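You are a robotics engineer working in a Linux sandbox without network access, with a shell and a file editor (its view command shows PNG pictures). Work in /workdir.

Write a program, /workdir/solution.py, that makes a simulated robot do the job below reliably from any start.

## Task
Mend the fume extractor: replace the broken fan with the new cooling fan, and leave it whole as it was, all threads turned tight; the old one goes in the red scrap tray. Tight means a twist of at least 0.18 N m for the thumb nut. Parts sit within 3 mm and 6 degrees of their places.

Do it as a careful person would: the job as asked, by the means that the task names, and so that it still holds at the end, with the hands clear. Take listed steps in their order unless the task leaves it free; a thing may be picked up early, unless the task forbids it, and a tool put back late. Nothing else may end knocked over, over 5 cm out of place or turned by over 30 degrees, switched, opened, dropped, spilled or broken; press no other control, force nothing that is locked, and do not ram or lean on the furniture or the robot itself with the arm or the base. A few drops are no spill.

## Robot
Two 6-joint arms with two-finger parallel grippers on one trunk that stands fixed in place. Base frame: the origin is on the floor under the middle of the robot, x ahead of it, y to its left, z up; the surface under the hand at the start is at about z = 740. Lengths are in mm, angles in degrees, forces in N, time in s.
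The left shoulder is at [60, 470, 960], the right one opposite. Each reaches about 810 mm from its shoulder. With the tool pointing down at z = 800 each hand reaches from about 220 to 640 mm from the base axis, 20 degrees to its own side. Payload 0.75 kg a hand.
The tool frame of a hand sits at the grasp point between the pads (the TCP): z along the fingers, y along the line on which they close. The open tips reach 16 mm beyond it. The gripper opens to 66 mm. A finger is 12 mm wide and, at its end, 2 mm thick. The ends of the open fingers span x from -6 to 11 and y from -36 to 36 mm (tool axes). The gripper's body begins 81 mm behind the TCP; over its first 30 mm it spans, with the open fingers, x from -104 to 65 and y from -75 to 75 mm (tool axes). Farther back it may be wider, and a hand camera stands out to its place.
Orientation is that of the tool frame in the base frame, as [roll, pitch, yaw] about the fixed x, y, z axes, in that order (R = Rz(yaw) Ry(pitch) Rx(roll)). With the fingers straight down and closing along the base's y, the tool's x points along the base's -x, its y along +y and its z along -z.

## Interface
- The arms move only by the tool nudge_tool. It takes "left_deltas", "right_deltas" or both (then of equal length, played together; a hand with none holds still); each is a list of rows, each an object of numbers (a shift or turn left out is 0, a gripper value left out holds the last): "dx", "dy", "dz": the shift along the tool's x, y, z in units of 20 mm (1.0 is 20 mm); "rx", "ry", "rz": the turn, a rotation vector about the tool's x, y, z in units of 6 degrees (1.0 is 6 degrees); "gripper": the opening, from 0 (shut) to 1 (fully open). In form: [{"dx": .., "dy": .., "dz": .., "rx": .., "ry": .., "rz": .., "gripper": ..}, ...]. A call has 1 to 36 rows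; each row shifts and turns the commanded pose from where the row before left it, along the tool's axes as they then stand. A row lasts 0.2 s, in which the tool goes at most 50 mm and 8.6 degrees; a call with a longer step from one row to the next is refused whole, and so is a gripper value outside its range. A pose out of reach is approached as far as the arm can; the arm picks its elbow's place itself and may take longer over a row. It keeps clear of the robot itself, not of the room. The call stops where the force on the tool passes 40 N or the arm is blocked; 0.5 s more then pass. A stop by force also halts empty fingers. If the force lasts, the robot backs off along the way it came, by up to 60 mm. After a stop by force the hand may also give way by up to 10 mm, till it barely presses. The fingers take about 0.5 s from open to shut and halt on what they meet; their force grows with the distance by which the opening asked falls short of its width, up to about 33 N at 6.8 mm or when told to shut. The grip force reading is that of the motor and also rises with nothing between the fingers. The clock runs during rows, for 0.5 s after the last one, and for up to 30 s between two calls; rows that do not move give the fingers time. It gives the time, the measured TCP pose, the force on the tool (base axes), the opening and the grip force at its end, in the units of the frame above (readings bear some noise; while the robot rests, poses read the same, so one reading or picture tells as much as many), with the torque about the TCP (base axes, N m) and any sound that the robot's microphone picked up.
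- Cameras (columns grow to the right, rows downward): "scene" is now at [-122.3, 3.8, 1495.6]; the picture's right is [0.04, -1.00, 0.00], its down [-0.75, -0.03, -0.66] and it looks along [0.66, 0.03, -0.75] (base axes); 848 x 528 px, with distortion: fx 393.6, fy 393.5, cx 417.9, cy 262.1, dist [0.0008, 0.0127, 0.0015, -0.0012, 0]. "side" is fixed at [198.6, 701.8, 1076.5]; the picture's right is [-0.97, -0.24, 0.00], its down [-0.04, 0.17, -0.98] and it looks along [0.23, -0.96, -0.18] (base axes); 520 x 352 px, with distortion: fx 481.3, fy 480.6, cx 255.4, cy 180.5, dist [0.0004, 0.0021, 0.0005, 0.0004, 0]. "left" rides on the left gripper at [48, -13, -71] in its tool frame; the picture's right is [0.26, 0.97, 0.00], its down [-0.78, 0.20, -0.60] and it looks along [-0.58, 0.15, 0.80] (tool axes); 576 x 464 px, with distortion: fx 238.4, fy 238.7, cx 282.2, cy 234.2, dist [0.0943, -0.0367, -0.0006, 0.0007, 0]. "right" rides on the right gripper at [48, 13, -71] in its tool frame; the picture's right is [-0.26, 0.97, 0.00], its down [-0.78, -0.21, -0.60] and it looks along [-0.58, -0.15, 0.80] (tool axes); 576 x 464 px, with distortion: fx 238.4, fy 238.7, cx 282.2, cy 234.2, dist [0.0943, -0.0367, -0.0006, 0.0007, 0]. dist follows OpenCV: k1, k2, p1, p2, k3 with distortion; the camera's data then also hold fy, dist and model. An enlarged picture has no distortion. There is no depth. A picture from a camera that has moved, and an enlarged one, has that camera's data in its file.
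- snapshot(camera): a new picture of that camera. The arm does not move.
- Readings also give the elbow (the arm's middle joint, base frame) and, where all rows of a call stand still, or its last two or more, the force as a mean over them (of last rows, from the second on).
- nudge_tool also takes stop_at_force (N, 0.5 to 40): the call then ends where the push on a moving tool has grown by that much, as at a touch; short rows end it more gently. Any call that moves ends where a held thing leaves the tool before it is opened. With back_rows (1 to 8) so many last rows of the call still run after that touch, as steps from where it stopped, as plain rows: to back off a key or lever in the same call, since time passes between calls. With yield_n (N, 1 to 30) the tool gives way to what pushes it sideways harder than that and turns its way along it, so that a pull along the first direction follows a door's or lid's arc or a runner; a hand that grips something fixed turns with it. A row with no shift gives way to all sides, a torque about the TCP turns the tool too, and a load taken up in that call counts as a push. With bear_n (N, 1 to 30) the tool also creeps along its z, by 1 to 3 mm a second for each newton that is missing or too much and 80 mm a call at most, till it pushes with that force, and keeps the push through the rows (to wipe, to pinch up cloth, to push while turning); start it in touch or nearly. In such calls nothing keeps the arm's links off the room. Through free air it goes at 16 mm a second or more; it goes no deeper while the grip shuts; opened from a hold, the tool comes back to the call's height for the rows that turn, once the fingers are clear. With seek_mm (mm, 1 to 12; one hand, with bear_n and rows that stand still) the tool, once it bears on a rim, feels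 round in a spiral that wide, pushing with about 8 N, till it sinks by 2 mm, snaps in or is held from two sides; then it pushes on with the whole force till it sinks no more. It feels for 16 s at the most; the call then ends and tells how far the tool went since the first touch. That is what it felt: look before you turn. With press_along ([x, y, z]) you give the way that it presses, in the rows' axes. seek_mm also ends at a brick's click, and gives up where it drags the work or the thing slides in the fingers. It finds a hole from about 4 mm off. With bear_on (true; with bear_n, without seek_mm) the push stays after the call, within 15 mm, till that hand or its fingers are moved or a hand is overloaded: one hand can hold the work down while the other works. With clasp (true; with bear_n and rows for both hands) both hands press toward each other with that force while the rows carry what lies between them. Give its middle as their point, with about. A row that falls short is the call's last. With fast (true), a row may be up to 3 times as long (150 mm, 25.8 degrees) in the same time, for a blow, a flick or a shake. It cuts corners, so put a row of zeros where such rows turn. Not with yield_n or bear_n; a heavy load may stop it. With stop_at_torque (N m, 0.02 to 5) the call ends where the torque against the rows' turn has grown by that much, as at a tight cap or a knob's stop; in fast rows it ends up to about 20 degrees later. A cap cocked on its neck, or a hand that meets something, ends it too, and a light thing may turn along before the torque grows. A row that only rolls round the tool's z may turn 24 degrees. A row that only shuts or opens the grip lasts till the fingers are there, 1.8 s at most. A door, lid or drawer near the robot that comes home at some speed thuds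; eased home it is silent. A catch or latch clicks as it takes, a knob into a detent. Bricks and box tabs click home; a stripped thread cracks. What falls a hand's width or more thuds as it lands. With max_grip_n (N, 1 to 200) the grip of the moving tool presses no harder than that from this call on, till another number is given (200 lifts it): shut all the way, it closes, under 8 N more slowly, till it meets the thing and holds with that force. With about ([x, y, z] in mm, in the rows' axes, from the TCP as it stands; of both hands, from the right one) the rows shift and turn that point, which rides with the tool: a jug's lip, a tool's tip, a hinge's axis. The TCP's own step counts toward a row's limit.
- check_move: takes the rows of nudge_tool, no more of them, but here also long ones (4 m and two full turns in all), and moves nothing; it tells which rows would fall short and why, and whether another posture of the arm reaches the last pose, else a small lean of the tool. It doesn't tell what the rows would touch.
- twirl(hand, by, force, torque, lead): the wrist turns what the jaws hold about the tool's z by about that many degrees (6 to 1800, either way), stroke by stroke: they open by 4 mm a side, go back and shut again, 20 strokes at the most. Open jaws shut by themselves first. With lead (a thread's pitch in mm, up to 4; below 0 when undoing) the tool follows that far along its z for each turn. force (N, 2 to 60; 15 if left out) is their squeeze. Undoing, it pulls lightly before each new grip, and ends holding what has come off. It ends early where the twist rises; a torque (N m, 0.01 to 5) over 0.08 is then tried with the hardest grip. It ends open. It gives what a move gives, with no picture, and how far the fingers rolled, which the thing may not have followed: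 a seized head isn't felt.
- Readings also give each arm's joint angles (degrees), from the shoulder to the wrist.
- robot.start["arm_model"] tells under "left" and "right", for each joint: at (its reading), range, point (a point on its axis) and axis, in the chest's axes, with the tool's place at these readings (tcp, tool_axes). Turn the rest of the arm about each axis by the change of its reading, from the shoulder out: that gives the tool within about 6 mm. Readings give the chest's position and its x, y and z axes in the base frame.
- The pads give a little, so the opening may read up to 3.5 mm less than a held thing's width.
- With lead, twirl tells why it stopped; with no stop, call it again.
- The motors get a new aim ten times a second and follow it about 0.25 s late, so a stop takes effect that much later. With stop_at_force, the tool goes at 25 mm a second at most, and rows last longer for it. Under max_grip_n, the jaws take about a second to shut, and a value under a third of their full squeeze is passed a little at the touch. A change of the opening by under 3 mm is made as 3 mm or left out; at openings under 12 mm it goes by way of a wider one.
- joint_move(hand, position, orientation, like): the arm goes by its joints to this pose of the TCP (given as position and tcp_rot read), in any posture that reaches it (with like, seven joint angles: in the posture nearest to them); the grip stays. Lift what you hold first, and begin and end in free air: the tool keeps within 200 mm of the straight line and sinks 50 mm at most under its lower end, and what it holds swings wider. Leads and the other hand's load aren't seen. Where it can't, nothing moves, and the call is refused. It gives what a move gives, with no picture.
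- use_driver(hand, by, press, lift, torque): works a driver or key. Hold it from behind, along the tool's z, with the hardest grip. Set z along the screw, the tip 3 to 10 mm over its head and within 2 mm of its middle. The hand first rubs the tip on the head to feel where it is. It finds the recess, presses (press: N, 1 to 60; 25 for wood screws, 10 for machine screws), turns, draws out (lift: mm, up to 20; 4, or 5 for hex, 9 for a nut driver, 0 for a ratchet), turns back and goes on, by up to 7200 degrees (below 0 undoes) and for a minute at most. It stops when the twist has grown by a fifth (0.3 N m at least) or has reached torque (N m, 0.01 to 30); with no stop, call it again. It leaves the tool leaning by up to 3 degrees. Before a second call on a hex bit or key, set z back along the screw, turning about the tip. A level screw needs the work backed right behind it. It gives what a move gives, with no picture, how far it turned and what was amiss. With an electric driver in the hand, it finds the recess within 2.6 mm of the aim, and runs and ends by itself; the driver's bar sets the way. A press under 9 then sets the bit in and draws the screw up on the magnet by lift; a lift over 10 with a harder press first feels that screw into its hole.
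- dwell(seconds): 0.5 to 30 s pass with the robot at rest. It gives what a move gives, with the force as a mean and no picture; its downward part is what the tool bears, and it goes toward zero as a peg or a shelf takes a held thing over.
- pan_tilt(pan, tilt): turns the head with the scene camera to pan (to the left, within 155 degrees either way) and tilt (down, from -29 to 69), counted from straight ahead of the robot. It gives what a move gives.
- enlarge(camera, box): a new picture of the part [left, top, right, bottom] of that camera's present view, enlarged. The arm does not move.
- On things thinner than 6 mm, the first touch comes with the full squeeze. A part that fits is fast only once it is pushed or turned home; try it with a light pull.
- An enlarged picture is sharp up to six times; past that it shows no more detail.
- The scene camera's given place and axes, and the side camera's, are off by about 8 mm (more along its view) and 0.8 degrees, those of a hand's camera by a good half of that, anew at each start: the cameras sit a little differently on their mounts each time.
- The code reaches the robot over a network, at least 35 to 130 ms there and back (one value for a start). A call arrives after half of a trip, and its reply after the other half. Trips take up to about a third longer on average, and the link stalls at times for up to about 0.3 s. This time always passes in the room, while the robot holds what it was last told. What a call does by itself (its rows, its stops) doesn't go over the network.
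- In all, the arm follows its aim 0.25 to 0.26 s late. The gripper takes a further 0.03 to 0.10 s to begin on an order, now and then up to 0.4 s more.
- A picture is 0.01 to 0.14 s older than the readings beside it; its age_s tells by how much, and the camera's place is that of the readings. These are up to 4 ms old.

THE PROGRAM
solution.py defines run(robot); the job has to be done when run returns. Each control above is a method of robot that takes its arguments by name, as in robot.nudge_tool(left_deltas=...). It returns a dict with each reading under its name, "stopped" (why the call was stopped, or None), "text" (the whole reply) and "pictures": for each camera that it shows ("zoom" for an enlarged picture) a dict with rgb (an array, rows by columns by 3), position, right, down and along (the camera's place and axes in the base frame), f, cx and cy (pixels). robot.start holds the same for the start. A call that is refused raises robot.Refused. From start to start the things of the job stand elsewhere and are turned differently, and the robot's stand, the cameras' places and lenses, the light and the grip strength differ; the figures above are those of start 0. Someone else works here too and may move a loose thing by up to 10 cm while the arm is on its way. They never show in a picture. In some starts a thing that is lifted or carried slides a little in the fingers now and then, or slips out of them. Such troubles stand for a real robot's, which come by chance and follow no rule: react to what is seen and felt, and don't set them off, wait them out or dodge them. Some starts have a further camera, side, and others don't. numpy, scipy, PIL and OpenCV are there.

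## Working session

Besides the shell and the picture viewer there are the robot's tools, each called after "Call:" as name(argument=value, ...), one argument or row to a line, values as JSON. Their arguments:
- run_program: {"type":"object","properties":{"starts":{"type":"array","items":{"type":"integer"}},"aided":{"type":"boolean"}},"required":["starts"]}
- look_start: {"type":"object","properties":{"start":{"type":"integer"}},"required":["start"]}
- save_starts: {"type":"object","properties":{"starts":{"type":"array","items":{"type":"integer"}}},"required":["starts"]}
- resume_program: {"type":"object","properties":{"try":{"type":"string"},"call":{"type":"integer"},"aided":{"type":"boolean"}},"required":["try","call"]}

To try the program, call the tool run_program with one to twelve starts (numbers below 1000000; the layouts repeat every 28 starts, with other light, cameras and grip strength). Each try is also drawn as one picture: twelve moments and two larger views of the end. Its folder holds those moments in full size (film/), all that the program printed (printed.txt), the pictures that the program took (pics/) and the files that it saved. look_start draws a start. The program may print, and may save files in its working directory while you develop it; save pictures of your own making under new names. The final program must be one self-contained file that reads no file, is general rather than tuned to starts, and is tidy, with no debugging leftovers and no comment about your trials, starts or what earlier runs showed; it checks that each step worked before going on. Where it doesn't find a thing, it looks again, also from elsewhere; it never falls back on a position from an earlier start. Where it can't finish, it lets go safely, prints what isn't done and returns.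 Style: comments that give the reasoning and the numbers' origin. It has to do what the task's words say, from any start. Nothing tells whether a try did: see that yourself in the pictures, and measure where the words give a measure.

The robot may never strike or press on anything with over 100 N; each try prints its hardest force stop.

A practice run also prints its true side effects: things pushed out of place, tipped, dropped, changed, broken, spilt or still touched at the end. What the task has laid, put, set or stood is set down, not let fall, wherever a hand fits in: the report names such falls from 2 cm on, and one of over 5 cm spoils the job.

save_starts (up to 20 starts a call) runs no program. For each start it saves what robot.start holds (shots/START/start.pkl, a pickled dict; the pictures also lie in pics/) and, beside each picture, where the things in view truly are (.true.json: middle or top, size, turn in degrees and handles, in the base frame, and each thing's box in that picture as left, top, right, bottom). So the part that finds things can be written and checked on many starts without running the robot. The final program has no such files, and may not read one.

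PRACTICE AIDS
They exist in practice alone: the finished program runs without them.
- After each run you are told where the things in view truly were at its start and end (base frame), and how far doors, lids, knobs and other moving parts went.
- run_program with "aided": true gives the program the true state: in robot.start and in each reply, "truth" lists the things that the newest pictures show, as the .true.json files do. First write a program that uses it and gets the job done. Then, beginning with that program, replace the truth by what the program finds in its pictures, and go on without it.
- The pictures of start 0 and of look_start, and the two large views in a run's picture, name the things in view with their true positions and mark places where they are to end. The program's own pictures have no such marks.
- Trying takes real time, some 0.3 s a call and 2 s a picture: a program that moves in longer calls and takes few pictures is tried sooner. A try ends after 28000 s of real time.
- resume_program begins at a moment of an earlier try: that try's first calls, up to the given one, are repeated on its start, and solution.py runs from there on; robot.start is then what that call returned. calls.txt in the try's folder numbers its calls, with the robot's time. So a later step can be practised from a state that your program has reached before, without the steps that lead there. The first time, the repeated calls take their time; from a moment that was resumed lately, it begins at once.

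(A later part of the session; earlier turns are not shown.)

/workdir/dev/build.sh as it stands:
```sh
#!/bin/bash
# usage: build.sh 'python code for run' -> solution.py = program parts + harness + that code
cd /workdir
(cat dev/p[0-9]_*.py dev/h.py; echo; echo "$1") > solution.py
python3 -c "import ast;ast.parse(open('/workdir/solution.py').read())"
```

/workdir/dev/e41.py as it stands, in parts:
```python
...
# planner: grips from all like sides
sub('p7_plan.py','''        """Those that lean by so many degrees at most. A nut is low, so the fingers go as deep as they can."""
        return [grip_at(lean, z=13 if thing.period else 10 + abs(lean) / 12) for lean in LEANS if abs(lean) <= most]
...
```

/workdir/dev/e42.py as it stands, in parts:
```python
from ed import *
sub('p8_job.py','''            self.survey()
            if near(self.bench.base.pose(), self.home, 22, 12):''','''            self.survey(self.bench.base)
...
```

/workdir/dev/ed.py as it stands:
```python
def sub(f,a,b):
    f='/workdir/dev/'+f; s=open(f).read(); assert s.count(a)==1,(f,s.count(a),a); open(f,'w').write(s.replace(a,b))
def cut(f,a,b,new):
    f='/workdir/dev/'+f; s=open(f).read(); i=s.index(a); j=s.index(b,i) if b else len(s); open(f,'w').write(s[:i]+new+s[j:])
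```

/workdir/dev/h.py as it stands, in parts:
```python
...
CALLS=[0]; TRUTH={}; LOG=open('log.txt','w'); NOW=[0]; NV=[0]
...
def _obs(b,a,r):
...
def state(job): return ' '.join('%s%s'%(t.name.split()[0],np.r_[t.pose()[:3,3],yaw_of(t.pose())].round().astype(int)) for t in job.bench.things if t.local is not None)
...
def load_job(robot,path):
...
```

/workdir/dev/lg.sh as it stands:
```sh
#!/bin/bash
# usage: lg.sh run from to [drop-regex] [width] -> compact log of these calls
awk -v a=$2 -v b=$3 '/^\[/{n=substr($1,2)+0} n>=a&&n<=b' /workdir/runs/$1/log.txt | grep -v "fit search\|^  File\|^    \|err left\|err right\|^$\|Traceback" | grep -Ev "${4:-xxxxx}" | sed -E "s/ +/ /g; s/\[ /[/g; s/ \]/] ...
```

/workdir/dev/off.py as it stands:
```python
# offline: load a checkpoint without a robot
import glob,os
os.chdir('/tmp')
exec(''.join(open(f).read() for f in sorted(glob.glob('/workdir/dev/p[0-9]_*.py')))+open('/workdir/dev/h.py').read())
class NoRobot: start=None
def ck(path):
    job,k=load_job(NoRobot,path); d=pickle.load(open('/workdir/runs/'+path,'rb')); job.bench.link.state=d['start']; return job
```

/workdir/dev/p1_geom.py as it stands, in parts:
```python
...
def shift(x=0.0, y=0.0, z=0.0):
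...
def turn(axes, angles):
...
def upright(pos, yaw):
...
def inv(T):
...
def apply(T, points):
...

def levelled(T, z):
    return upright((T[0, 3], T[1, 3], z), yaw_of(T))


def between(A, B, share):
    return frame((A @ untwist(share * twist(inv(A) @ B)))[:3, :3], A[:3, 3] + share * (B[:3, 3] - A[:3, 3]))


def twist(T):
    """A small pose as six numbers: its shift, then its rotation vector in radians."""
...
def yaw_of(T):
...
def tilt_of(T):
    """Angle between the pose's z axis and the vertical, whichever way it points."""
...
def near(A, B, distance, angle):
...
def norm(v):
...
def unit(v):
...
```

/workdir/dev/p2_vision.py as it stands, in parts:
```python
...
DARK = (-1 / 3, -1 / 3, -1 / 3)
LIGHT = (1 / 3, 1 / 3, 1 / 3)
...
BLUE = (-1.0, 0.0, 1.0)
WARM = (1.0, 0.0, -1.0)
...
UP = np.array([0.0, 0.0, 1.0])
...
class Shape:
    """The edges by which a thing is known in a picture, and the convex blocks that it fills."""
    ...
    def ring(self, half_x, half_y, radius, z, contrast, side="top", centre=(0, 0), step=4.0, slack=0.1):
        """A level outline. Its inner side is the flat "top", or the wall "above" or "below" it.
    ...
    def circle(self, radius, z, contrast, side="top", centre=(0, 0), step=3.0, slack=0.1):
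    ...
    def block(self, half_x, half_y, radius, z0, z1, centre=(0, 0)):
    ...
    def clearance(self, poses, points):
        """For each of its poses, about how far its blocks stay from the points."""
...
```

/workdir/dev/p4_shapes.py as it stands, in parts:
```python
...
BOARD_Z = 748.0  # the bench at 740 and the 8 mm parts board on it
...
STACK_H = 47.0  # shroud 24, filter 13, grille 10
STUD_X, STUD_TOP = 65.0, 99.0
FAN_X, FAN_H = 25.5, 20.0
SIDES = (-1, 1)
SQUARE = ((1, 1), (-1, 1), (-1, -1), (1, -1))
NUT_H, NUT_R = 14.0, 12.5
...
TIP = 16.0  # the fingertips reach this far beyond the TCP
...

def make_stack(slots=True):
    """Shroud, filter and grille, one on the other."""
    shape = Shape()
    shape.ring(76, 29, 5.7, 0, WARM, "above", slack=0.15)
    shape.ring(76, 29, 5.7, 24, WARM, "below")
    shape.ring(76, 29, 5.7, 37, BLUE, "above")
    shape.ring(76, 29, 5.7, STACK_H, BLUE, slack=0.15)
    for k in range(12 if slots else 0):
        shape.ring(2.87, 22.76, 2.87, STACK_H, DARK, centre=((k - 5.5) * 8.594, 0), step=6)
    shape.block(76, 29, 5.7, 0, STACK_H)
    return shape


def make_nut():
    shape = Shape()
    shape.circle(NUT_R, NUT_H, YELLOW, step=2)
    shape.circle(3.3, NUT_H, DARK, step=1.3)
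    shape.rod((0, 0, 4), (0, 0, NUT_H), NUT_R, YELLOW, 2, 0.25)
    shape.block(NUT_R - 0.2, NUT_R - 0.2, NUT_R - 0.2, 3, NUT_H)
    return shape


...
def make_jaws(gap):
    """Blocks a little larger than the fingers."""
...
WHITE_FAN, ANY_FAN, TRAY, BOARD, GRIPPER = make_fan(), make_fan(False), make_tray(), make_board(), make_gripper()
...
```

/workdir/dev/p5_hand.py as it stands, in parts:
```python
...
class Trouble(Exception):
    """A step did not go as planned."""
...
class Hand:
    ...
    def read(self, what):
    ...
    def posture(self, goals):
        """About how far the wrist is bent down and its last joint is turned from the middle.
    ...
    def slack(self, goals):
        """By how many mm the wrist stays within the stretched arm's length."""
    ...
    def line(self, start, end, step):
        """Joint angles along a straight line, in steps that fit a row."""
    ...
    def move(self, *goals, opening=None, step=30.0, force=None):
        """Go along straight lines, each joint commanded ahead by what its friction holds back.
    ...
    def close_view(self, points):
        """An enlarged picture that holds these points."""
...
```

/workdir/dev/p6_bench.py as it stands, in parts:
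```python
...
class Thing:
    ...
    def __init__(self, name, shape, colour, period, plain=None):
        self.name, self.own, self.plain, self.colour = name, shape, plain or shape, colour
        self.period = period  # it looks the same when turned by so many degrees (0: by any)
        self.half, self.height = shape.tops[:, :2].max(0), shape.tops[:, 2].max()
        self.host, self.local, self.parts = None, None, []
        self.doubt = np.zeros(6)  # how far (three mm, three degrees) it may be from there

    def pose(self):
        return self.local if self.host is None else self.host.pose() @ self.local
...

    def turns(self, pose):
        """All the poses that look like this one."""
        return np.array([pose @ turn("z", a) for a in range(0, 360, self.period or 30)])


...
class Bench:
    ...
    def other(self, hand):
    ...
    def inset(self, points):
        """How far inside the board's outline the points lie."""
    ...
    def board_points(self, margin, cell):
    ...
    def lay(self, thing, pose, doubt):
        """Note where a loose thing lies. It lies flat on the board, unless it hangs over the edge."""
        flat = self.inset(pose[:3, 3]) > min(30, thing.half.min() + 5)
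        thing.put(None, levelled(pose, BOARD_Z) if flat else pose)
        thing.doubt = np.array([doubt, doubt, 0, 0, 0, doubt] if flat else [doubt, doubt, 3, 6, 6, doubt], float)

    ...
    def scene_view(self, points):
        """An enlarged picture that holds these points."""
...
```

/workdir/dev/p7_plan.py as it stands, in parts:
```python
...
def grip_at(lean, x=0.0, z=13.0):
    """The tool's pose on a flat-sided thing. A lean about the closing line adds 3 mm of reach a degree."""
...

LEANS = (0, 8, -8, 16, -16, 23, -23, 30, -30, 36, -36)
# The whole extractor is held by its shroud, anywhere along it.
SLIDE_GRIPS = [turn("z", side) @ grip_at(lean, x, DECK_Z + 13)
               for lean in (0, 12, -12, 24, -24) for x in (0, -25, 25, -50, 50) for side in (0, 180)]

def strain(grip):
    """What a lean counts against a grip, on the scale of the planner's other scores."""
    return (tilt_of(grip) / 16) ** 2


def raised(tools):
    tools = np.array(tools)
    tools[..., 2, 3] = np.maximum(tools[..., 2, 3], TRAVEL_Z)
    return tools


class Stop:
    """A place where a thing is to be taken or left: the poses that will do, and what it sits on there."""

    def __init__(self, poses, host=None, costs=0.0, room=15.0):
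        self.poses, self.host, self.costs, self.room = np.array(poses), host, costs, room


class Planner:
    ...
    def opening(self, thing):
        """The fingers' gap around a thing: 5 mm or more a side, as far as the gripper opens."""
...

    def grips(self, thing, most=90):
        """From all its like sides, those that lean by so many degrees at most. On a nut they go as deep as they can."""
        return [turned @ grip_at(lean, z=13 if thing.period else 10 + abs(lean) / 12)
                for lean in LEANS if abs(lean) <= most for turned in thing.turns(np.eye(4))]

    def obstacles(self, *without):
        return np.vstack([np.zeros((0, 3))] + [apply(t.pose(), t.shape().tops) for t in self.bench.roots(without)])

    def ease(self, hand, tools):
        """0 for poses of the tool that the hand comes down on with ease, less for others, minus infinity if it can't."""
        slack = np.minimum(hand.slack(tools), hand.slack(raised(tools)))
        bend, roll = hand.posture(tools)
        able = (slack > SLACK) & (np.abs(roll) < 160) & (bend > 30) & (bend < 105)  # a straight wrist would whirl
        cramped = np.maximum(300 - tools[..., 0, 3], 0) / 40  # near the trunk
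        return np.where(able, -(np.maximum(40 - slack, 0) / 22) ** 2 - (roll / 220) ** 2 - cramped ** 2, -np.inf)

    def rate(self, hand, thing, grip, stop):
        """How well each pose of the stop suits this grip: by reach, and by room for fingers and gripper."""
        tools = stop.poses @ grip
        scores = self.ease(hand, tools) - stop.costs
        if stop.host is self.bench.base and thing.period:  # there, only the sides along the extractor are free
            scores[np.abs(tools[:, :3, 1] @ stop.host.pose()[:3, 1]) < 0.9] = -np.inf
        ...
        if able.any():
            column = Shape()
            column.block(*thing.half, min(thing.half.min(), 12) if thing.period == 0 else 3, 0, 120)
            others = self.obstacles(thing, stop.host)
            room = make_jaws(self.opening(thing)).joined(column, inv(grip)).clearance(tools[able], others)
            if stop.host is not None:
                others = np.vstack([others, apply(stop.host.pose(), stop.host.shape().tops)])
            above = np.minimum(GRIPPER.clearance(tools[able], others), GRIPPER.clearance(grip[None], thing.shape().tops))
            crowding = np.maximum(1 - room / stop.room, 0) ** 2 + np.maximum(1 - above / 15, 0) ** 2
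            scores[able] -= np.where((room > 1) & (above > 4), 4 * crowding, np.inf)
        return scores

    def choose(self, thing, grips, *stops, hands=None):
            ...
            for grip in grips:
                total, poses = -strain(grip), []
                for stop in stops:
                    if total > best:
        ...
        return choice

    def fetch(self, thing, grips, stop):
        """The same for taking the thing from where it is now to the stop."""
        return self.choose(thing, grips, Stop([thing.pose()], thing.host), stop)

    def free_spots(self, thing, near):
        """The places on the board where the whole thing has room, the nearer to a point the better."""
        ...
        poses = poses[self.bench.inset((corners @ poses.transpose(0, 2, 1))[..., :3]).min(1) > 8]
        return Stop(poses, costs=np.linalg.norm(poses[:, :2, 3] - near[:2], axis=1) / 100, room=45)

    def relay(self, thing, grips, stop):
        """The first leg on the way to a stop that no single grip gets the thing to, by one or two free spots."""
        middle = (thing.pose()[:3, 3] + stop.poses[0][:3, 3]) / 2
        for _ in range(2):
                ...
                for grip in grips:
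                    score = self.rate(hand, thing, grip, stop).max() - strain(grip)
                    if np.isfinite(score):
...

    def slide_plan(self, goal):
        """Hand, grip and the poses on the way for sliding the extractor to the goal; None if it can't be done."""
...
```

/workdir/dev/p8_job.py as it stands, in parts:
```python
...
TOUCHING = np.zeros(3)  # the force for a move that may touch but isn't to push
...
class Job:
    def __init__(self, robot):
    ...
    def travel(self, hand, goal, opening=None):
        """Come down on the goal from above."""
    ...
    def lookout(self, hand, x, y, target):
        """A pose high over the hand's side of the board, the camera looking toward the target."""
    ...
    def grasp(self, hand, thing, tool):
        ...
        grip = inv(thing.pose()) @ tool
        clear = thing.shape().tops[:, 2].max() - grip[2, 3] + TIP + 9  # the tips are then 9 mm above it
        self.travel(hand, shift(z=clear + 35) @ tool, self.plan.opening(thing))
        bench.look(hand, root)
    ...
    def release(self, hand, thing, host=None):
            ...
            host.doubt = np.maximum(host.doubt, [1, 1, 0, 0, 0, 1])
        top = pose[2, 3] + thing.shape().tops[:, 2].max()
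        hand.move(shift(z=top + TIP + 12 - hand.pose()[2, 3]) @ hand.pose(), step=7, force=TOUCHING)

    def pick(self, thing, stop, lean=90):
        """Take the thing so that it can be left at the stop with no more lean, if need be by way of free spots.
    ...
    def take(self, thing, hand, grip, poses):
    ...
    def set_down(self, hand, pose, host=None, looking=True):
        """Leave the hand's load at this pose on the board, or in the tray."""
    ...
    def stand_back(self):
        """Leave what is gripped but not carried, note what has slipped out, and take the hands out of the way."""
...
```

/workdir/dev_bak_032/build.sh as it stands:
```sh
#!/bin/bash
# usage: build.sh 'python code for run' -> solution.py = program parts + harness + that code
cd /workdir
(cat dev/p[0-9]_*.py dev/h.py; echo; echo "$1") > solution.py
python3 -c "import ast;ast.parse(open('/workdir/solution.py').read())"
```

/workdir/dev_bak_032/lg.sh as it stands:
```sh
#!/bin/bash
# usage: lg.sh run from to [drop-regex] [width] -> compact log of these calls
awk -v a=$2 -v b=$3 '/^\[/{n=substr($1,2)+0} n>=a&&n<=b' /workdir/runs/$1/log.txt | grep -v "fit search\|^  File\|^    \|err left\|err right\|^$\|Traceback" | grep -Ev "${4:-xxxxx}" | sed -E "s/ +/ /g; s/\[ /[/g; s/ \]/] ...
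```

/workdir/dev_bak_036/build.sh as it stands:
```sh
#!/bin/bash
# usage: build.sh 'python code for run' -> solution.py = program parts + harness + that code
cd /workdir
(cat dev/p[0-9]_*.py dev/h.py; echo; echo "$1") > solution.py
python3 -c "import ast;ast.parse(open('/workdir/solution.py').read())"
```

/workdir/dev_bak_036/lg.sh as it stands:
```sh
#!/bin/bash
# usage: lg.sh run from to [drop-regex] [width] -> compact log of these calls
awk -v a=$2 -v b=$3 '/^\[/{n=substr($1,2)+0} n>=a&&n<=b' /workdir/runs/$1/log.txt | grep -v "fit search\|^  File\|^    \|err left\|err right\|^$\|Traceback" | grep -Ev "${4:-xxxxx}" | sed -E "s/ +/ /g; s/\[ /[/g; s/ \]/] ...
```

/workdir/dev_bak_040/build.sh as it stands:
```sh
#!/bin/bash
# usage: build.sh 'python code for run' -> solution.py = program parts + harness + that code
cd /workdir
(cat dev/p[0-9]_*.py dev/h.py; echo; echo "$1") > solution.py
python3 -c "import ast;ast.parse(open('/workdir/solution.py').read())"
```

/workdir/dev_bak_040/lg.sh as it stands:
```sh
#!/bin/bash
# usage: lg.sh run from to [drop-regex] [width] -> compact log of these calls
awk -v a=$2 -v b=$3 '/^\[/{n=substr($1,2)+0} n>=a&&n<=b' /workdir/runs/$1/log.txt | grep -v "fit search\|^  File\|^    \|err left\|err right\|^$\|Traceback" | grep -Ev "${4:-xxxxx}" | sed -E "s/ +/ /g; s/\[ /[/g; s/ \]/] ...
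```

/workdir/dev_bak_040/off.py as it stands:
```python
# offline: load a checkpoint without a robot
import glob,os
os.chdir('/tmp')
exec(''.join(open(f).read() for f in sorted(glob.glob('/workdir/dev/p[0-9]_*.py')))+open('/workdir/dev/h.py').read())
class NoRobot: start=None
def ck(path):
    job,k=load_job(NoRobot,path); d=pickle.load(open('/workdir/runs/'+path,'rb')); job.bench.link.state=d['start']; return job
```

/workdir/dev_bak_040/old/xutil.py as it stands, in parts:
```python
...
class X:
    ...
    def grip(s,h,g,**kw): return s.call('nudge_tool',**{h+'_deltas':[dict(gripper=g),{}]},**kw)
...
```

View /workdir/pics/a.png

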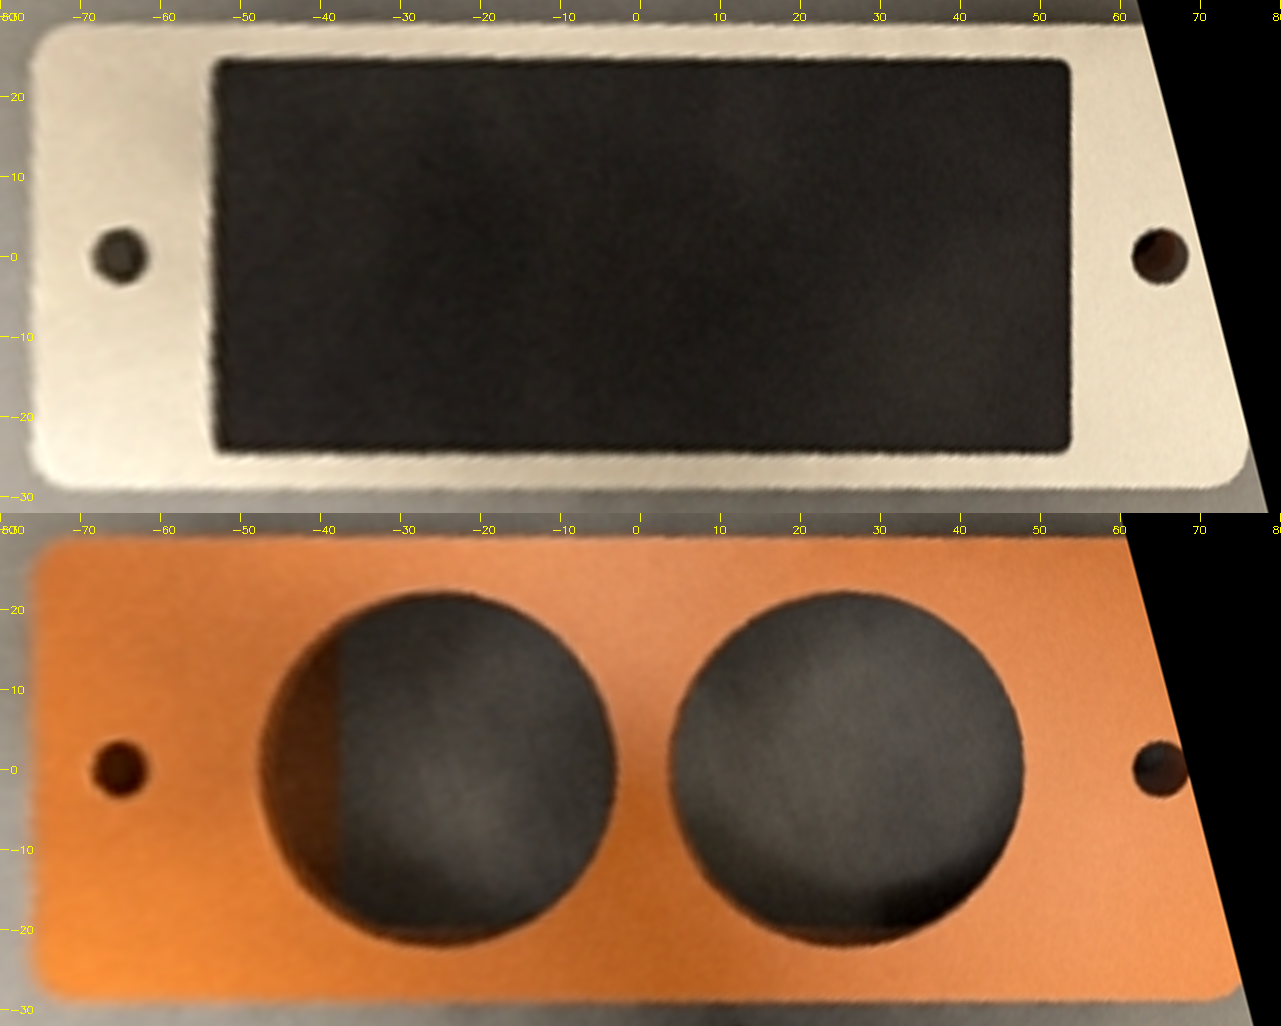

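```bash
cd /workdir/dev; cat > e43.py <<'EOF'
from ed import *
# ---- shapes
cut('p4_shapes.py','def make_stack(','def make_nut','''def make_layer(height, contrast, side="top"):
    """What shroud, filter and grille have in common: the outline, and the holes for the studs."""
    shape = Shape()
    shape.ring(76, 29, 5.7, height, contrast, side, slack=0.15)
    for s in SIDES:
        shape.circle(3.35, height, DARK, centre=(s * STUD_X, 0), step=1.8)
    shape.block(76, 29, 5.7, 0, height)
    return shape


def make_shroud():
    shape = make_layer(24, WARM, "rim")
    shape.ring(76, 29, 5.7, 0, WARM, "above", slack=0.15)
    for side in SIDES:
        shape.circle(22.25, 24, DARK, centre=(side * FAN_X, 0))
    return shape


def make_filter():
    shape = make_layer(13, LIGHT)
    shape.ring(53.6, 24.7, 1.5, 13, DARK, slack=0.2)
    return shape


def make_grille(slots=True):
    shape = make_layer(10, BLUE, "rim")
    shape.ring(76, 29, 5.7, 0, BLUE, "above", slack=0.15)
    add_slots(shape, 10, slots)
    return shape


def add_slots(shape, z, wanted):
    for k in range(12 if wanted else 0):
        shape.ring(2.87, 22.76, 2.87, z, DARK, centre=((k - 5.5) * 8.594, 0), step=6)


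def make_stack(slots=True):
    """Shroud, filter and grille, one on the other."""
    shape = Shape()
    shape.ring(76, 29, 5.7, 0, WARM, "above", slack=0.15)
    shape.ring(76, 29, 5.7, 24, WARM, "below")
    shape.ring(76, 29, 5.7, 37, BLUE, "above")
    shape.ring(76, 29, 5.7, STACK_H, BLUE, slack=0.15)
    add_slots(shape, STACK_H, slots)
    shape.block(76, 29, 5.7, 0, STACK_H)
    return shape


''')
# ---- things
sub('p6_bench.py','''        self.doubt = np.zeros(6)  # how far (three mm, three degrees) it may be from there
''','''        self.doubt = np.zeros(6)  # how far (three mm, three degrees) it may be from there
        self.fallen = False  # since it slipped out of a hand, it may lie anyhow and on anything
''')
sub('p6_bench.py','''    def turns(self, pose):''','''    def top(self):
        """The height of its highest point."""
        tops = self.shape().tops
        return apply(self.pose(), np.vstack([tops, tops * [1, 1, 0]]))[:, 2].max()

    def tipped(self, angle):
        """Its pose on level ground when tipped by so much about y, with its middle over the origin."""
        middle = np.abs(turn("y", angle)[2, [0, 2]]) @ [self.half[0], self.height / 2]
        return shift(z=middle) @ turn("y", angle) @ shift(z=-self.height / 2)

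    def turns(self, pose):''')
sub('p6_bench.py','''        flat = self.inset(pose[:3, 3]) > min(30, thing.half.min() + 5)
''','''        flat = self.inset(pose[:3, 3]) > min(30, thing.half.min() + 5) and not thing.fallen
''')
# ---- planner
sub('p7_plan.py','''def strain(grip):
    """What a lean counts against a grip, on the scale of the planner's other scores."""
    return (tilt_of(grip) / 16) ** 2
''','''def strain(tool):
    """What a lean counts against a grip, on the scale of the planner's other scores."""
    return (tilt_of(tool) / 16) ** 2


def pad_height(lean):
    """So far above its support the pads can take a low thing, with 3 mm left under the fingertips."""
    return 10 + abs(lean) / 12
''')
sub('p7_plan.py','''        """From all its like sides, those that lean by so many degrees at most. On a nut they go as deep as they can."""
        return [turned @ grip_at(lean, z=13 if thing.period else 10 + abs(lean) / 12)
''','''        """From all its like sides, those that lean by so many degrees at most."""
        return [turned @ grip_at(lean, z=13 if thing.height > NUT_H else pad_height(lean))
''')
sub('p7_plan.py','''& (bend > 30) & (bend < 105)  # a straight wrist would whirl
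''','''& (bend > 30) & (bend < 105)  # a straight wrist would whirl
        able &= tools[..., 2, 2] < -np.cos(np.radians(MOST_LEAN + 1))
''')
sub('p7_plan.py','''LEANS = (0, 8, -8, 16, -16, 23, -23, 30, -30, 36, -36)
''','''LEANS = (0, 8, -8, 16, -16, 23, -23, 30, -30, 36, -36)
MOST_LEAN = 40  # the gripper's body is then still 15 mm above the board
''')
sub('p7_plan.py','''                total, poses = -strain(grip), []
''','''                total, poses = -strain(stops[0].poses[0] @ grip), []
''')
cut('p7_plan.py','''            column = Shape()''','''            if stop.host is not None:
                others''','''            others = self.obstacles(thing, stop.host)
            room = make_jaws(self.opening(thing)).clearance(tools[able], others)
            if stop.arriving:
                column = Shape()
                column.block(*thing.half, 3 if thing.period else NUT_R, 0, 120)
                room = np.minimum(room, column.clearance(levelled(stop.poses[able], stop.poses[able, 2, 3].min()), others))
''')
sub('p7_plan.py','''    def __init__(self, poses, host=None, costs=0.0, room=15.0):
        self.poses, self.host, self.costs, self.room = np.array(poses), host, costs, room
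''','''    def __init__(self, poses, host=None, costs=0.0, room=15.0, arriving=True):
        self.poses, self.host, self.costs, self.room, self.arriving = np.array(poses), host, costs, room, arriving
''')
sub('p7_plan.py','Stop([thing.pose()], thing.host), stop)','Stop([thing.pose()], thing.host, arriving=False), stop)')
sub('p7_plan.py','''    def slide_plan(self, goal):''','''    def righting(self, thing):
        """Hand, grip and poses for bringing a fallen thing to a free spot, face up or nearer to that.

        It turns with the tool, about the closing line. Set down at 30 degrees it drops on its face,
        and at 100 it stays on its side, from where a second go rights it."""
        spots = self.free_spots(thing, thing.pose()[:3, 3])
        for pose in sorted(thing.turns(thing.pose()), key=lambda pose: abs(pose[2, 1]).round(1)):
            tipped, thing.local = np.degrees(np.arctan2(-pose[2, 0], pose[2, 2])), pose
            ends = [0] if abs(tipped) < 30 else [0, 15, 30] if abs(tipped) < 110 else [90, 100]
            stop = Stop(np.vstack([spots.poses @ thing.tipped(np.sign(tipped) * end) for end in ends]),
                        costs=np.concatenate([spots.costs + k for k in range(len(ends))]), room=25)
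            lying = thing.tipped(tipped)
            middle = apply(lying, thing.height / 2 * UP)[2]
            grips = [inv(lying) @ turn("z", side) @ grip_at(lean, z=max(middle, pad_height(lean)))
                     for lean in (*LEANS, MOST_LEAN, -MOST_LEAN) for side in (0, 180)]
            choice = self.fetch(thing, grips, stop)
            if choice is not None:
                return choice
        raise Trouble(f"no hand can take the {thing.name} where it fell")

    def slide_plan(self, goal):''')
cut('p1_geom.py','def levelled(','def between','''def levelled(T, z):
    """The upright pose at height z whose y axis points the same way, for one pose or many."""
    across = unit(T[..., :3, 1] * [1, 1, 0])
    level = np.zeros_like(T) + shift(z=z)
    level[..., :3, 0], level[..., :3, 1], level[..., :2, 3] = np.cross(across, (0, 0, 1)), across, T[..., :2, 3]
    return level


''')
# ---- job
sub('p8_job.py','''        clear = thing.shape().tops[:, 2].max() - grip[2, 3] + TIP + 9  # the tips are then 9 mm above it
''','''        clear = thing.top() - tool[2, 3] + TIP + 9  # the tips are then 9 mm above it
''')
sub('p8_job.py','''        top = pose[2, 3] + thing.shape().tops[:, 2].max()
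        hand.move(shift(z=top + TIP + 12 - hand.pose()[2, 3]) @ hand.pose(), step=7, force=TOUCHING)
''','''        hand.move(shift(z=thing.top() + TIP + 12 - hand.pose()[2, 3]) @ hand.pose(), step=7, force=TOUCHING)
''')
EOF
python3 e43.py; cat > x2.txt <<'EOF'
def shot(job,hand,thing,name):
    v=hand.close_view(apply(shift(*thing.pose()[:3,3]),[(x*45,y*45,z) for x,y in SQUARE for z in (-30,45)]))
    pickle.dump(dict(pic=dict(rgb=v.rgb,f=v.f[0],fy=v.f[1],cx=v.c[0],cy=v.c[1],dist=v.dist,position=v.pose[:3,3],right=v.pose[:3,0],down=v.pose[:3,1],along=v.pose[:3,2]),hiders=[(s.blocks,p) for s,p in v.hiders],guess=thing.pose(),truth=TRUTH.get(CALLS[0])),open(name+'.pkl','wb')); _obs(0,0,0)
def run(robot):
    job,k=load_job(robot,'041_start31/ck6.pk'); b=job.bench; P=job.plan
    job.set_down(*job.pick(b.old_fan,P.free_spots(b.old_fan,b.old_fan.pose()[:3,3])))
    look=b.look
    for name,t in (('nut',b.nuts[-1]),('new',b.new_fan),('old',b.old_fan)):
      try:
        b.look=look; t.fallen=False
        h,g,ps=P.fetch(t,P.grips(t),Stop([t.pose()],arriving=False)); job.travel(h,shift(z=50)@ps[0]@g,62); b.look(h,t); shot(job,h,t,name+'0')
        b.look=lambda *a,**k:None; t.fallen=True; t.local=t.local@t.tipped(180)
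        for n in (1,2):
            h,pose=job.take(t,*P.righting(t)); job.set_down(h,pose,looking=False)
            t.local=levelled(t.pose()@shift(z=t.height/2),BOARD_Z)@t.tipped(np.round(np.degrees(np.arctan2(-t.local[2,0],t.local[2,2]))/90)*90)
            x,y=t.pose()[:2,3]
            for m,(dx,dy) in enumerate(((60,30),(-10,80))):
                job.travel(h,job.lookout(h,x-dx,y*h.side+dy,t.pose())@shift(z=30),66); shot(job,h,t,name+'%d%d'%(n,m))
      except Trouble as e: print(name,e); b.look=look; job.stand_back()
    job.stand_back(); b.scene_view(b.board_points(50,20))
EOF
./build.sh "$(cat x2.txt)"
```

```text
(no output)
```

Call:
resume_program(
  try="041_start31",
  call=148,
  aided=true,
)

```text
start 31: the program ran to its end; ended at 411 s after 50 calls; force stops 0; side effects: none; picture: runs/043_start31/film.png
truly, at the start (base frame, mm): fume extractor base middle [461.0, 110.0, 797.0], turned -74.0 degrees; cooling fan middle [512.0, -101.0, 758.0], turned -176.0 degrees; fan shroud middle [461.0, 110.0, 800.0], turned -74.0 degrees; carbon filter middle [461.0, 110.0, 818.0], turned -74.0 degrees; intake grille middle [461.0, 110.0, 830.0], turned -74.0 degrees; thumb nut middle [443.0, 173.0, 842.0], turned -74.0 degrees; thumb nut middle [480.0, 48.0, 842.0], turned -74.0 degrees; red scrap tray top [324.0, -257.0, 752.0], turned 77.0 degrees; grey parts board middle [429.0, -4.0, 744.0], turned -92.0 degrees; red scrap tray middle [324.0, -257.0, 763.0], turned 77.0 degrees; fume extractor leaflet middle [710.0, -31.0, 873.0], turned -92.0 degrees
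truly, at the end (base frame, mm): fume extractor base middle [342.0, 14.0, 797.0], turned -73.0 degrees; cooling fan middle [334.0, 38.0, 798.0], turned -73.0 degrees; cooling fan middle [512.0, -102.0, 758.0], turned -176.0 degrees; fan shroud middle [470.0, 126.0, 760.0], turned -61.0 degrees; carbon filter middle [470.0, 126.0, 778.0], turned -61.0 degrees; intake grille middle [470.0, 126.0, 790.0], turned -61.0 degrees; thumb nut middle [310.0, 210.0, 755.0], turned 139.0 degrees; thumb nut middle [387.0, -136.0, 760.0], turned -121.0 degrees; broken fan middle [502.0, -216.0, 758.0], turned -121.0 degrees; red scrap tray top [323.0, -257.0, 752.0], turned 77.0 degrees; red scrap tray middle [323.0, -257.0, 763.0], turned 77.0 degrees; orange cloth middle [654.0, 427.0, 766.0], its own corners [[540.0, 469.0, 741.0], [680.0, 443.0, 741.0], [796.0, 349.0, 741.0], [598.0, 468.0, 800.0]], 19% lying open
nut no hand can take the thumb nut where it fell
new no hand can take the new fan where it fell
old no hand can take the broken fan where it fell
```

```bash
cd /workdir/dev; ./lg.sh 043_start31 160 200 "fit |load|err" 200 | grep -v "^[0-9]* [lr] " | grep -v None| head -20; cat > t24.py <<'EOF'
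exec(open('/workdir/dev/off.py').read())
import time
job=ck('041_start31/ck6.pk'); b=job.bench; P=job.plan
print(state(job))
for t,xy,yaw,tip in ((b.nuts[-1],(383,-137),-121,90),(b.new_fan,(507,-102),4,180)):
    keep=t.local; t.local=upright((*xy,BOARD_Z),yaw)@t.tipped(tip); lying=t.tipped(tip)
    middle = apply(lying, t.height / 2 * UP)[2]
    for side in (0,180):
      for lean in (-40,-30,-16,16,30,40):
        g=inv(lying) @ turn("z", side) @ grip_at(lean, z=max(middle, pad_height(lean))); tools=t.pose()[None]@g; h=b.right
        print(t.name,side,lean,'sl %.0f b %.0f r %.0f'%(min(h.slack(tools)[0],h.slack(raised(tools))[0]),h.posture(tools)[0][0],h.posture(tools)[1][0]),'body %.0f'%GRIPPER.clearance(tools,P.obstacles(t))[0],'jaws %.0f'%make_jaws(P.opening(t)).clearance(tools,P.obstacles(t))[0],P.rate(h,t,g,Stop([t.pose()],arriving=False)).round(1))
    t.local=keep
EOF
python3 t24.py
```

```text
160 T broken[501,-217,784]/-121/0
162 release right broken fan
165 T broken[502,-216,758]/-121/0
165 choose thumb nut ('right', 'lean 0', [array([418.1, -157.3, 748. , 28.1]), array([418.1, -157.3, 748. , 28.1])])
169 choose thumb nut ('right', 'lean 40', [array([418.1, -157.3, 762. , 148.1]), array([382.9, -139.4, 761.6, -31.8])])
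169 grasp right thumb nut
175 lift right
176 set_down right
180 release right thumb nut
184 T nut[387,-136,760]/-121/90
186 stand_back
187 choose new fan ('right', 'lean 16', [array([505.3, -105.1, 748. , 3.8]), array([505.3, -105.1, 748. , 3.8])])
191 stand_back
192 choose broken fan ('right', 'lean 0', [array([495.6, -220. , 748. , 58.3]), array([495.6, -220. , 748. , 58.3])])
196 stand_back
197 stand_back
extractor[336  11 748 107] scrap[ 315 -261  748   77] cover[465 123 748 118] new[ 505 -105  748    4] broken[343 -13 788 107] sound[329  36 788 107] thumb[ 418 -157  748   28] thumb[308 206 748 -62]
thumb nut 0 -40 sl -4 b 122 r -167 body -9 jaws -5 [-inf]
thumb nut 0 -30 sl 21 b 99 r -169 body -9 jaws 2 [-inf]
thumb nut 0 -16 sl 62 b 76 r -168 body -9 jaws 4 [-inf]
thumb nut 0 16 sl 169 b 28 r -155 body 21 jaws 20 [-inf]
thumb nut 0 30 sl 217 b 6 r -108 body 6 jaws 26 [-inf]
thumb nut 0 40 sl 249 b -10 r -36 body -11 jaws 20 [-inf]
thumb nut 180 -40 sl 246 b -9 r 141 body -11 jaws 23 [-inf]
thumb nut 180 -30 sl 213 b 7 r 68 body 0 jaws 26 [-inf]
thumb nut 180 -16 sl 164 b 29 r 24 body 17 jaws 20 [-inf]
thumb nut 180 16 sl 57 b 77 r 12 body -9 jaws 3 [-inf]
thumb nut 180 30 sl 17 b 100 r 12 body -9 jaws -1 [-inf]
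thumb nut 180 40 sl -8 b 126 r 14 body -9 jaws -5 [-inf]
new fan 0 -40 sl 110 b 18 r -89 body -6 jaws 37 [-inf]
new fan 0 -30 sl 84 b 32 r -65 body 11 jaws 44 [-0.4]
new fan 0 -16 sl 44 b 52 r -44 body 18 jaws 52 [-0.]
new fan 0 16 sl -49 b 104 r -32 body 62 jaws 61 [-inf]
new fan 0 30 sl -85 b 115 r -32 body 73 jaws 70 [-inf]
new fan 0 40 sl -108 b 123 r -33 body 76 jaws 65 [-inf]
new fan 180 -40 sl -104 b 124 r 146 body 76 jaws 71 [-inf]
new fan 180 -30 sl -81 b 115 r 147 body 73 jaws 72 [-inf]
new fan 180 -16 sl -45 b 104 r 147 body 57 jaws 61 [-inf]
new fan 180 16 sl 48 b 51 r 135 body 9 jaws 49 [-1.]
new fan 180 30 sl 87 b 31 r 114 body -17 jaws 37 [-inf]
new fan 180 40 sl 113 b 17 r 89 body -18 jaws 32 [-inf]
```

```bash
cd /workdir/dev; cat > e44.py <<'EOF'
from ed import *
sub('p6_bench.py','''may lie anyhow and on anything
''','''may lie anyhow and on anything
        self.tip = 0  # about how it then lies: face up, on its side (90) or face down (180)
''')
cut('p7_plan.py','def pad_height','def raised','')
sub('p7_plan.py','''LEANS = (0, 8, -8, 16, -16, 23, -23, 30, -30, 36, -36)
MOST_LEAN = 40  # the gripper's body is then still 15 mm above the board
''','''LEANS = (0, 8, -8, 16, -16, 23, -23, 30, -30, 36, -36, 40, -40)  # at 40 the gripper's body is 12 mm above the board
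''')
sub('p7_plan.py','np.cos(np.radians(MOST_LEAN + 1))','np.cos(np.radians(max(LEANS) + 3))')
cut('p7_plan.py','''    def grips(self''','''    def obstacles''','''    def grips(self, thing, most=36):
        """From all its like sides, those that lean by so many degrees at most. On a low thing the fingers go deeper."""
        height = thing.half[0] if thing.tip == 90 else 13 if thing.height > NUT_H else 10
        return [inv(thing.tipped(thing.tip)) @ turn("z", side) @ grip_at(lean, z=height) for lean in LEANS if abs(lean) <= most
                for side in range(0, 360, 180 if thing.tip == 90 else thing.period or 30)]

''')
cut('p7_plan.py','''            if stop.arriving:''','''            if stop.host is not None:
                others''','')
sub('p7_plan.py','''    def __init__(self, poses, host=None, costs=0.0, room=15.0, arriving=True):
        self.poses, self.host, self.costs, self.room, self.arriving = np.array(poses), host, costs, room, arriving
''','''    def __init__(self, poses, host=None, costs=0.0, room=15.0):
        self.poses, self.host, self.costs, self.room = np.array(poses), host, costs, room
''')
sub('p7_plan.py',', arriving=False)',')')
cut('p7_plan.py','''        return Stop(poses, costs=np.linalg.norm(poses[:, :2, 3] - near''','''    def relay''','''        column = Shape()
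        column.block(*thing.half, 3 if thing.period else NUT_R, -10, 120)
        room = column.clearance(poses, self.obstacles(thing))
        costs = np.linalg.norm(poses[:, :2, 3] - near[:2], axis=1) / 100 + 3 * np.maximum(1 - room / 45, 0) ** 2
        return Stop(poses[room > 5] @ thing.tipped(thing.tip), costs=costs[room > 5], room=35)

    def righted(self, thing):
        """Free spots for a fallen thing, where it is face up or nearer to that. One grip turns it by 80 degrees at most.

        It is twice as wide as thick, so it stays on its side if let go within 22 degrees of that, and else drops on a face."""
        spots = self.free_spots(thing, thing.pose()[:3, 3])
        ends = {0: [0], 90: [20, 35, 50], 180: [100, -100, 105, -105]}[thing.tip]
        return Stop(np.vstack([spots.poses @ inv(thing.tipped(thing.tip)) @ thing.tipped(end) for end in ends]),
                    costs=np.concatenate([spots.costs + abs(end) / 30 for end in ends]), room=25)

''')
cut('p7_plan.py','    def righting','    def slide_plan','')
sub('p7_plan.py','stop.poses[0][:3, 3]) / 2','stop.poses[np.argmin(stop.costs), :3, 3]) / 2')
sub('p7_plan.py','''score = self.rate(hand, thing, grip, stop).max() - strain(grip)''','''score = self.rate(hand, thing, grip, stop).max() - strain(spots.poses[0] @ grip)''')
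sub('p8_job.py','def pick(self, thing, stop, lean=90):','def pick(self, thing, stop, lean=36):')
cut('p1_geom.py','def levelled(','def between','''def levelled(T, z):
    return upright((T[0, 3], T[1, 3], z), yaw_of(T))


''')
EOF
python3 e44.py; cat > t24.py <<'EOF'
exec(open('/workdir/dev/off.py').read())
import time,sys
r=sys.argv[1]
job=ck(r+'/ck6.pk'); b=job.bench; P=job.plan; rng=np.random.default_rng(int(sys.argv[2]))
out=[]
for t in (b.nuts[-1],b.new_fan):
  for tip in (90,180,90,180):
    keep=t.local; t.tip=0; sp=P.free_spots(t,b.base.pose()[:3,3]); k=np.linalg.norm(sp.poses[:,:2,3]-b.base.pose()[:2,3],axis=1)<150
    t.local=rng.choice(sp.poses[k])@turn('z',rng.uniform(0,30))@t.tipped(tip); t.tip=tip; t.fallen=True; t0=time.time(); s='%s %d:'%(t.name[:3],tip)
    try:
      while t.tip:
        stop=P.righted(t); G=P.grips(t,40)
        for _ in range(4):
            c=P.fetch(t,G,stop)
            if c: break
            c=P.relay(t,G,stop); t.local=c[2][1]; s+='r'
        else: raise Trouble('loop')
        p=c[2][1]; a=np.degrees(np.arctan2(-p[2,0],p[2,2])); s+='T%d'%a
        t.tip=90 if abs(a)>80 else 0; y=p[:3,1]*np.sign(a)
        t.local=upright((*apply(p,t.height/2*UP)[:2],BOARD_Z),np.degrees(np.arctan2(-y[0],y[1])))@t.tipped(t.tip)
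    except Trouble as e: s+=' FAIL'
    out.append(s+' %.0fs'%(time.time()-t0)); t.local=keep; t.tip=0
print(r,' | '.join(out))
EOF
nproc; for s in 31 32 33 35 36 38 14 18; do OMP_NUM_THREADS=1 timeout 550 python3 t24.py 041_start$s $s & done; wait
```

```text
2
041_start18 thu 90:T50 2s | thu 180:rT105rT50 53s | thu 90:T50 5s | thu 180:rT105rT50 44s | new 90:rT50 18s | new 180:T105rT50 17s | new 90:T50 3s | new 180:T105T50 2s
041_start35 thu 90:T50 2s | thu 180:rT-105T50 30s | thu 90:T50 2s | thu 180:T-105rT50 46s | new 90: FAIL 33s | new 180:rT-105T50 12s | new 90:T35 1s | new 180:rT-105rT50 31s
041_start14 thu 90: FAIL 30s | thu 180:T105T50 5s | thu 90:rT50 20s | thu 180: FAIL 89s | new 90:T35 2s | new 180:rT-105rT50 12s | new 90: FAIL 8s | new 180:rT-105rT50 8s
041_start31 thu 90:rT50 39s | thu 180:rT105rT50 89s | thu 90:T50 3s | thu 180:rT105T50 34s | new 90: FAIL 16s | new 180:rT-105T50 5s | new 90: FAIL 17s | new 180:rT105rT50 13s
041_start36 thu 90: FAIL 65s | thu 180:rT-105T50 53s | thu 90: FAIL 66s | thu 180:rT105T50 18s | new 90: FAIL 14s | new 180:T105T50 1s | new 90:T50 1s | new 180:rT105T50 8s
```

```bash
cd /workdir/dev; python3 - <<'EOF'
s=open('x2.txt').read()
s=s[:s.index("    look=b.look")]+'''    look=b.look
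    for name,t in (('nut',b.nuts[-1]),('new',b.new_fan),('old',b.old_fan)):
      try:
        b.look=look; t.fallen=False
        h,g,ps=P.fetch(t,P.grips(t),Stop([t.pose()])); job.travel(h,shift(z=50)@ps[0]@g,62); b.look(h,t); shot(job,h,t,name+'0')
        b.look=lambda *a,**k:None; t.fallen=True; t.local=t.local@t.tipped(180); t.tip=180
        for n in (1,2):
            h,pose=job.pick(t,P.righted(t),40); job.set_down(h,pose,looking=False)
            p=t.pose(); a=np.degrees(np.arctan2(-p[2,0],p[2,2])); t.tip=90 if abs(a)>80 else 0; y=p[:3,1]*np.sign(a)
            t.local=upright((*apply(p,t.height/2*UP)[:2],BOARD_Z),np.degrees(np.arctan2(-y[0],y[1])))@t.tipped(t.tip)
            x,y=t.pose()[:2,3]
            for m,(dx,dy) in enumerate(((70,30),(-10,90))):
                job.travel(h,job.lookout(h,x-dx,y*h.side+dy,t.pose()),66); shot(job,h,t,name+'%d%d'%(n,m))
      except Trouble as e: print(name,e); b.look=look; job.stand_back()
    job.stand_back(); b.scene_view(b.board_points(50,20))
'''
open('x2.txt','w').write(s)
EOF
./build.sh "$(cat x2.txt)"
```

```text
(no output)
```

Call:
resume_program(
  try="041_start31",
  call=148,
  aided=true,
)

```text
start 31: the program ran to its end; ended at 687 s after 179 calls; force stops 0; side effects: none; picture: runs/044_start31/film.png
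truly, at the start (base frame, mm): fume extractor base middle [461.0, 110.0, 797.0], turned -74.0 degrees; cooling fan middle [512.0, -101.0, 758.0], turned -176.0 degrees; fan shroud middle [461.0, 110.0, 800.0], turned -74.0 degrees; carbon filter middle [461.0, 110.0, 818.0], turned -74.0 degrees; intake grille middle [461.0, 110.0, 830.0], turned -74.0 degrees; thumb nut middle [443.0, 173.0, 842.0], turned -74.0 degrees; thumb nut middle [480.0, 48.0, 842.0], turned -74.0 degrees; red scrap tray top [324.0, -257.0, 752.0], turned 77.0 degrees; grey parts board middle [429.0, -4.0, 744.0], turned -92.0 degrees; red scrap tray middle [324.0, -257.0, 763.0], turned 77.0 degrees; fume extractor leaflet middle [710.0, -31.0, 873.0], turned -92.0 degrees
truly, at the end (base frame, mm): fume extractor base middle [342.0, 14.0, 797.0], turned -73.0 degrees; cooling fan middle [334.0, 38.0, 798.0], turned -73.0 degrees; cooling fan middle [507.0, -103.0, 758.0], turned 149.0 degrees; fan shroud middle [470.0, 126.0, 760.0], turned -61.0 degrees; carbon filter middle [470.0, 126.0, 778.0], turned -61.0 degrees; intake grille middle [470.0, 126.0, 790.0], turned -61.0 degrees; thumb nut middle [310.0, 210.0, 755.0], turned 139.0 degrees; thumb nut middle [431.0, -146.0, 755.0], turned -174.0 degrees; broken fan middle [480.0, -243.0, 758.0], turned 149.0 degrees; red scrap tray top [324.0, -257.0, 752.0], turned 77.0 degrees; red scrap tray middle [324.0, -257.0, 763.0], turned 77.0 degrees; orange cloth middle [654.0, 427.0, 766.0], its own corners [[540.0, 469.0, 741.0], [680.0, 443.0, 741.0], [796.0, 349.0, 741.0], [598.0, 468.0, 800.0]], 19% lying open
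```

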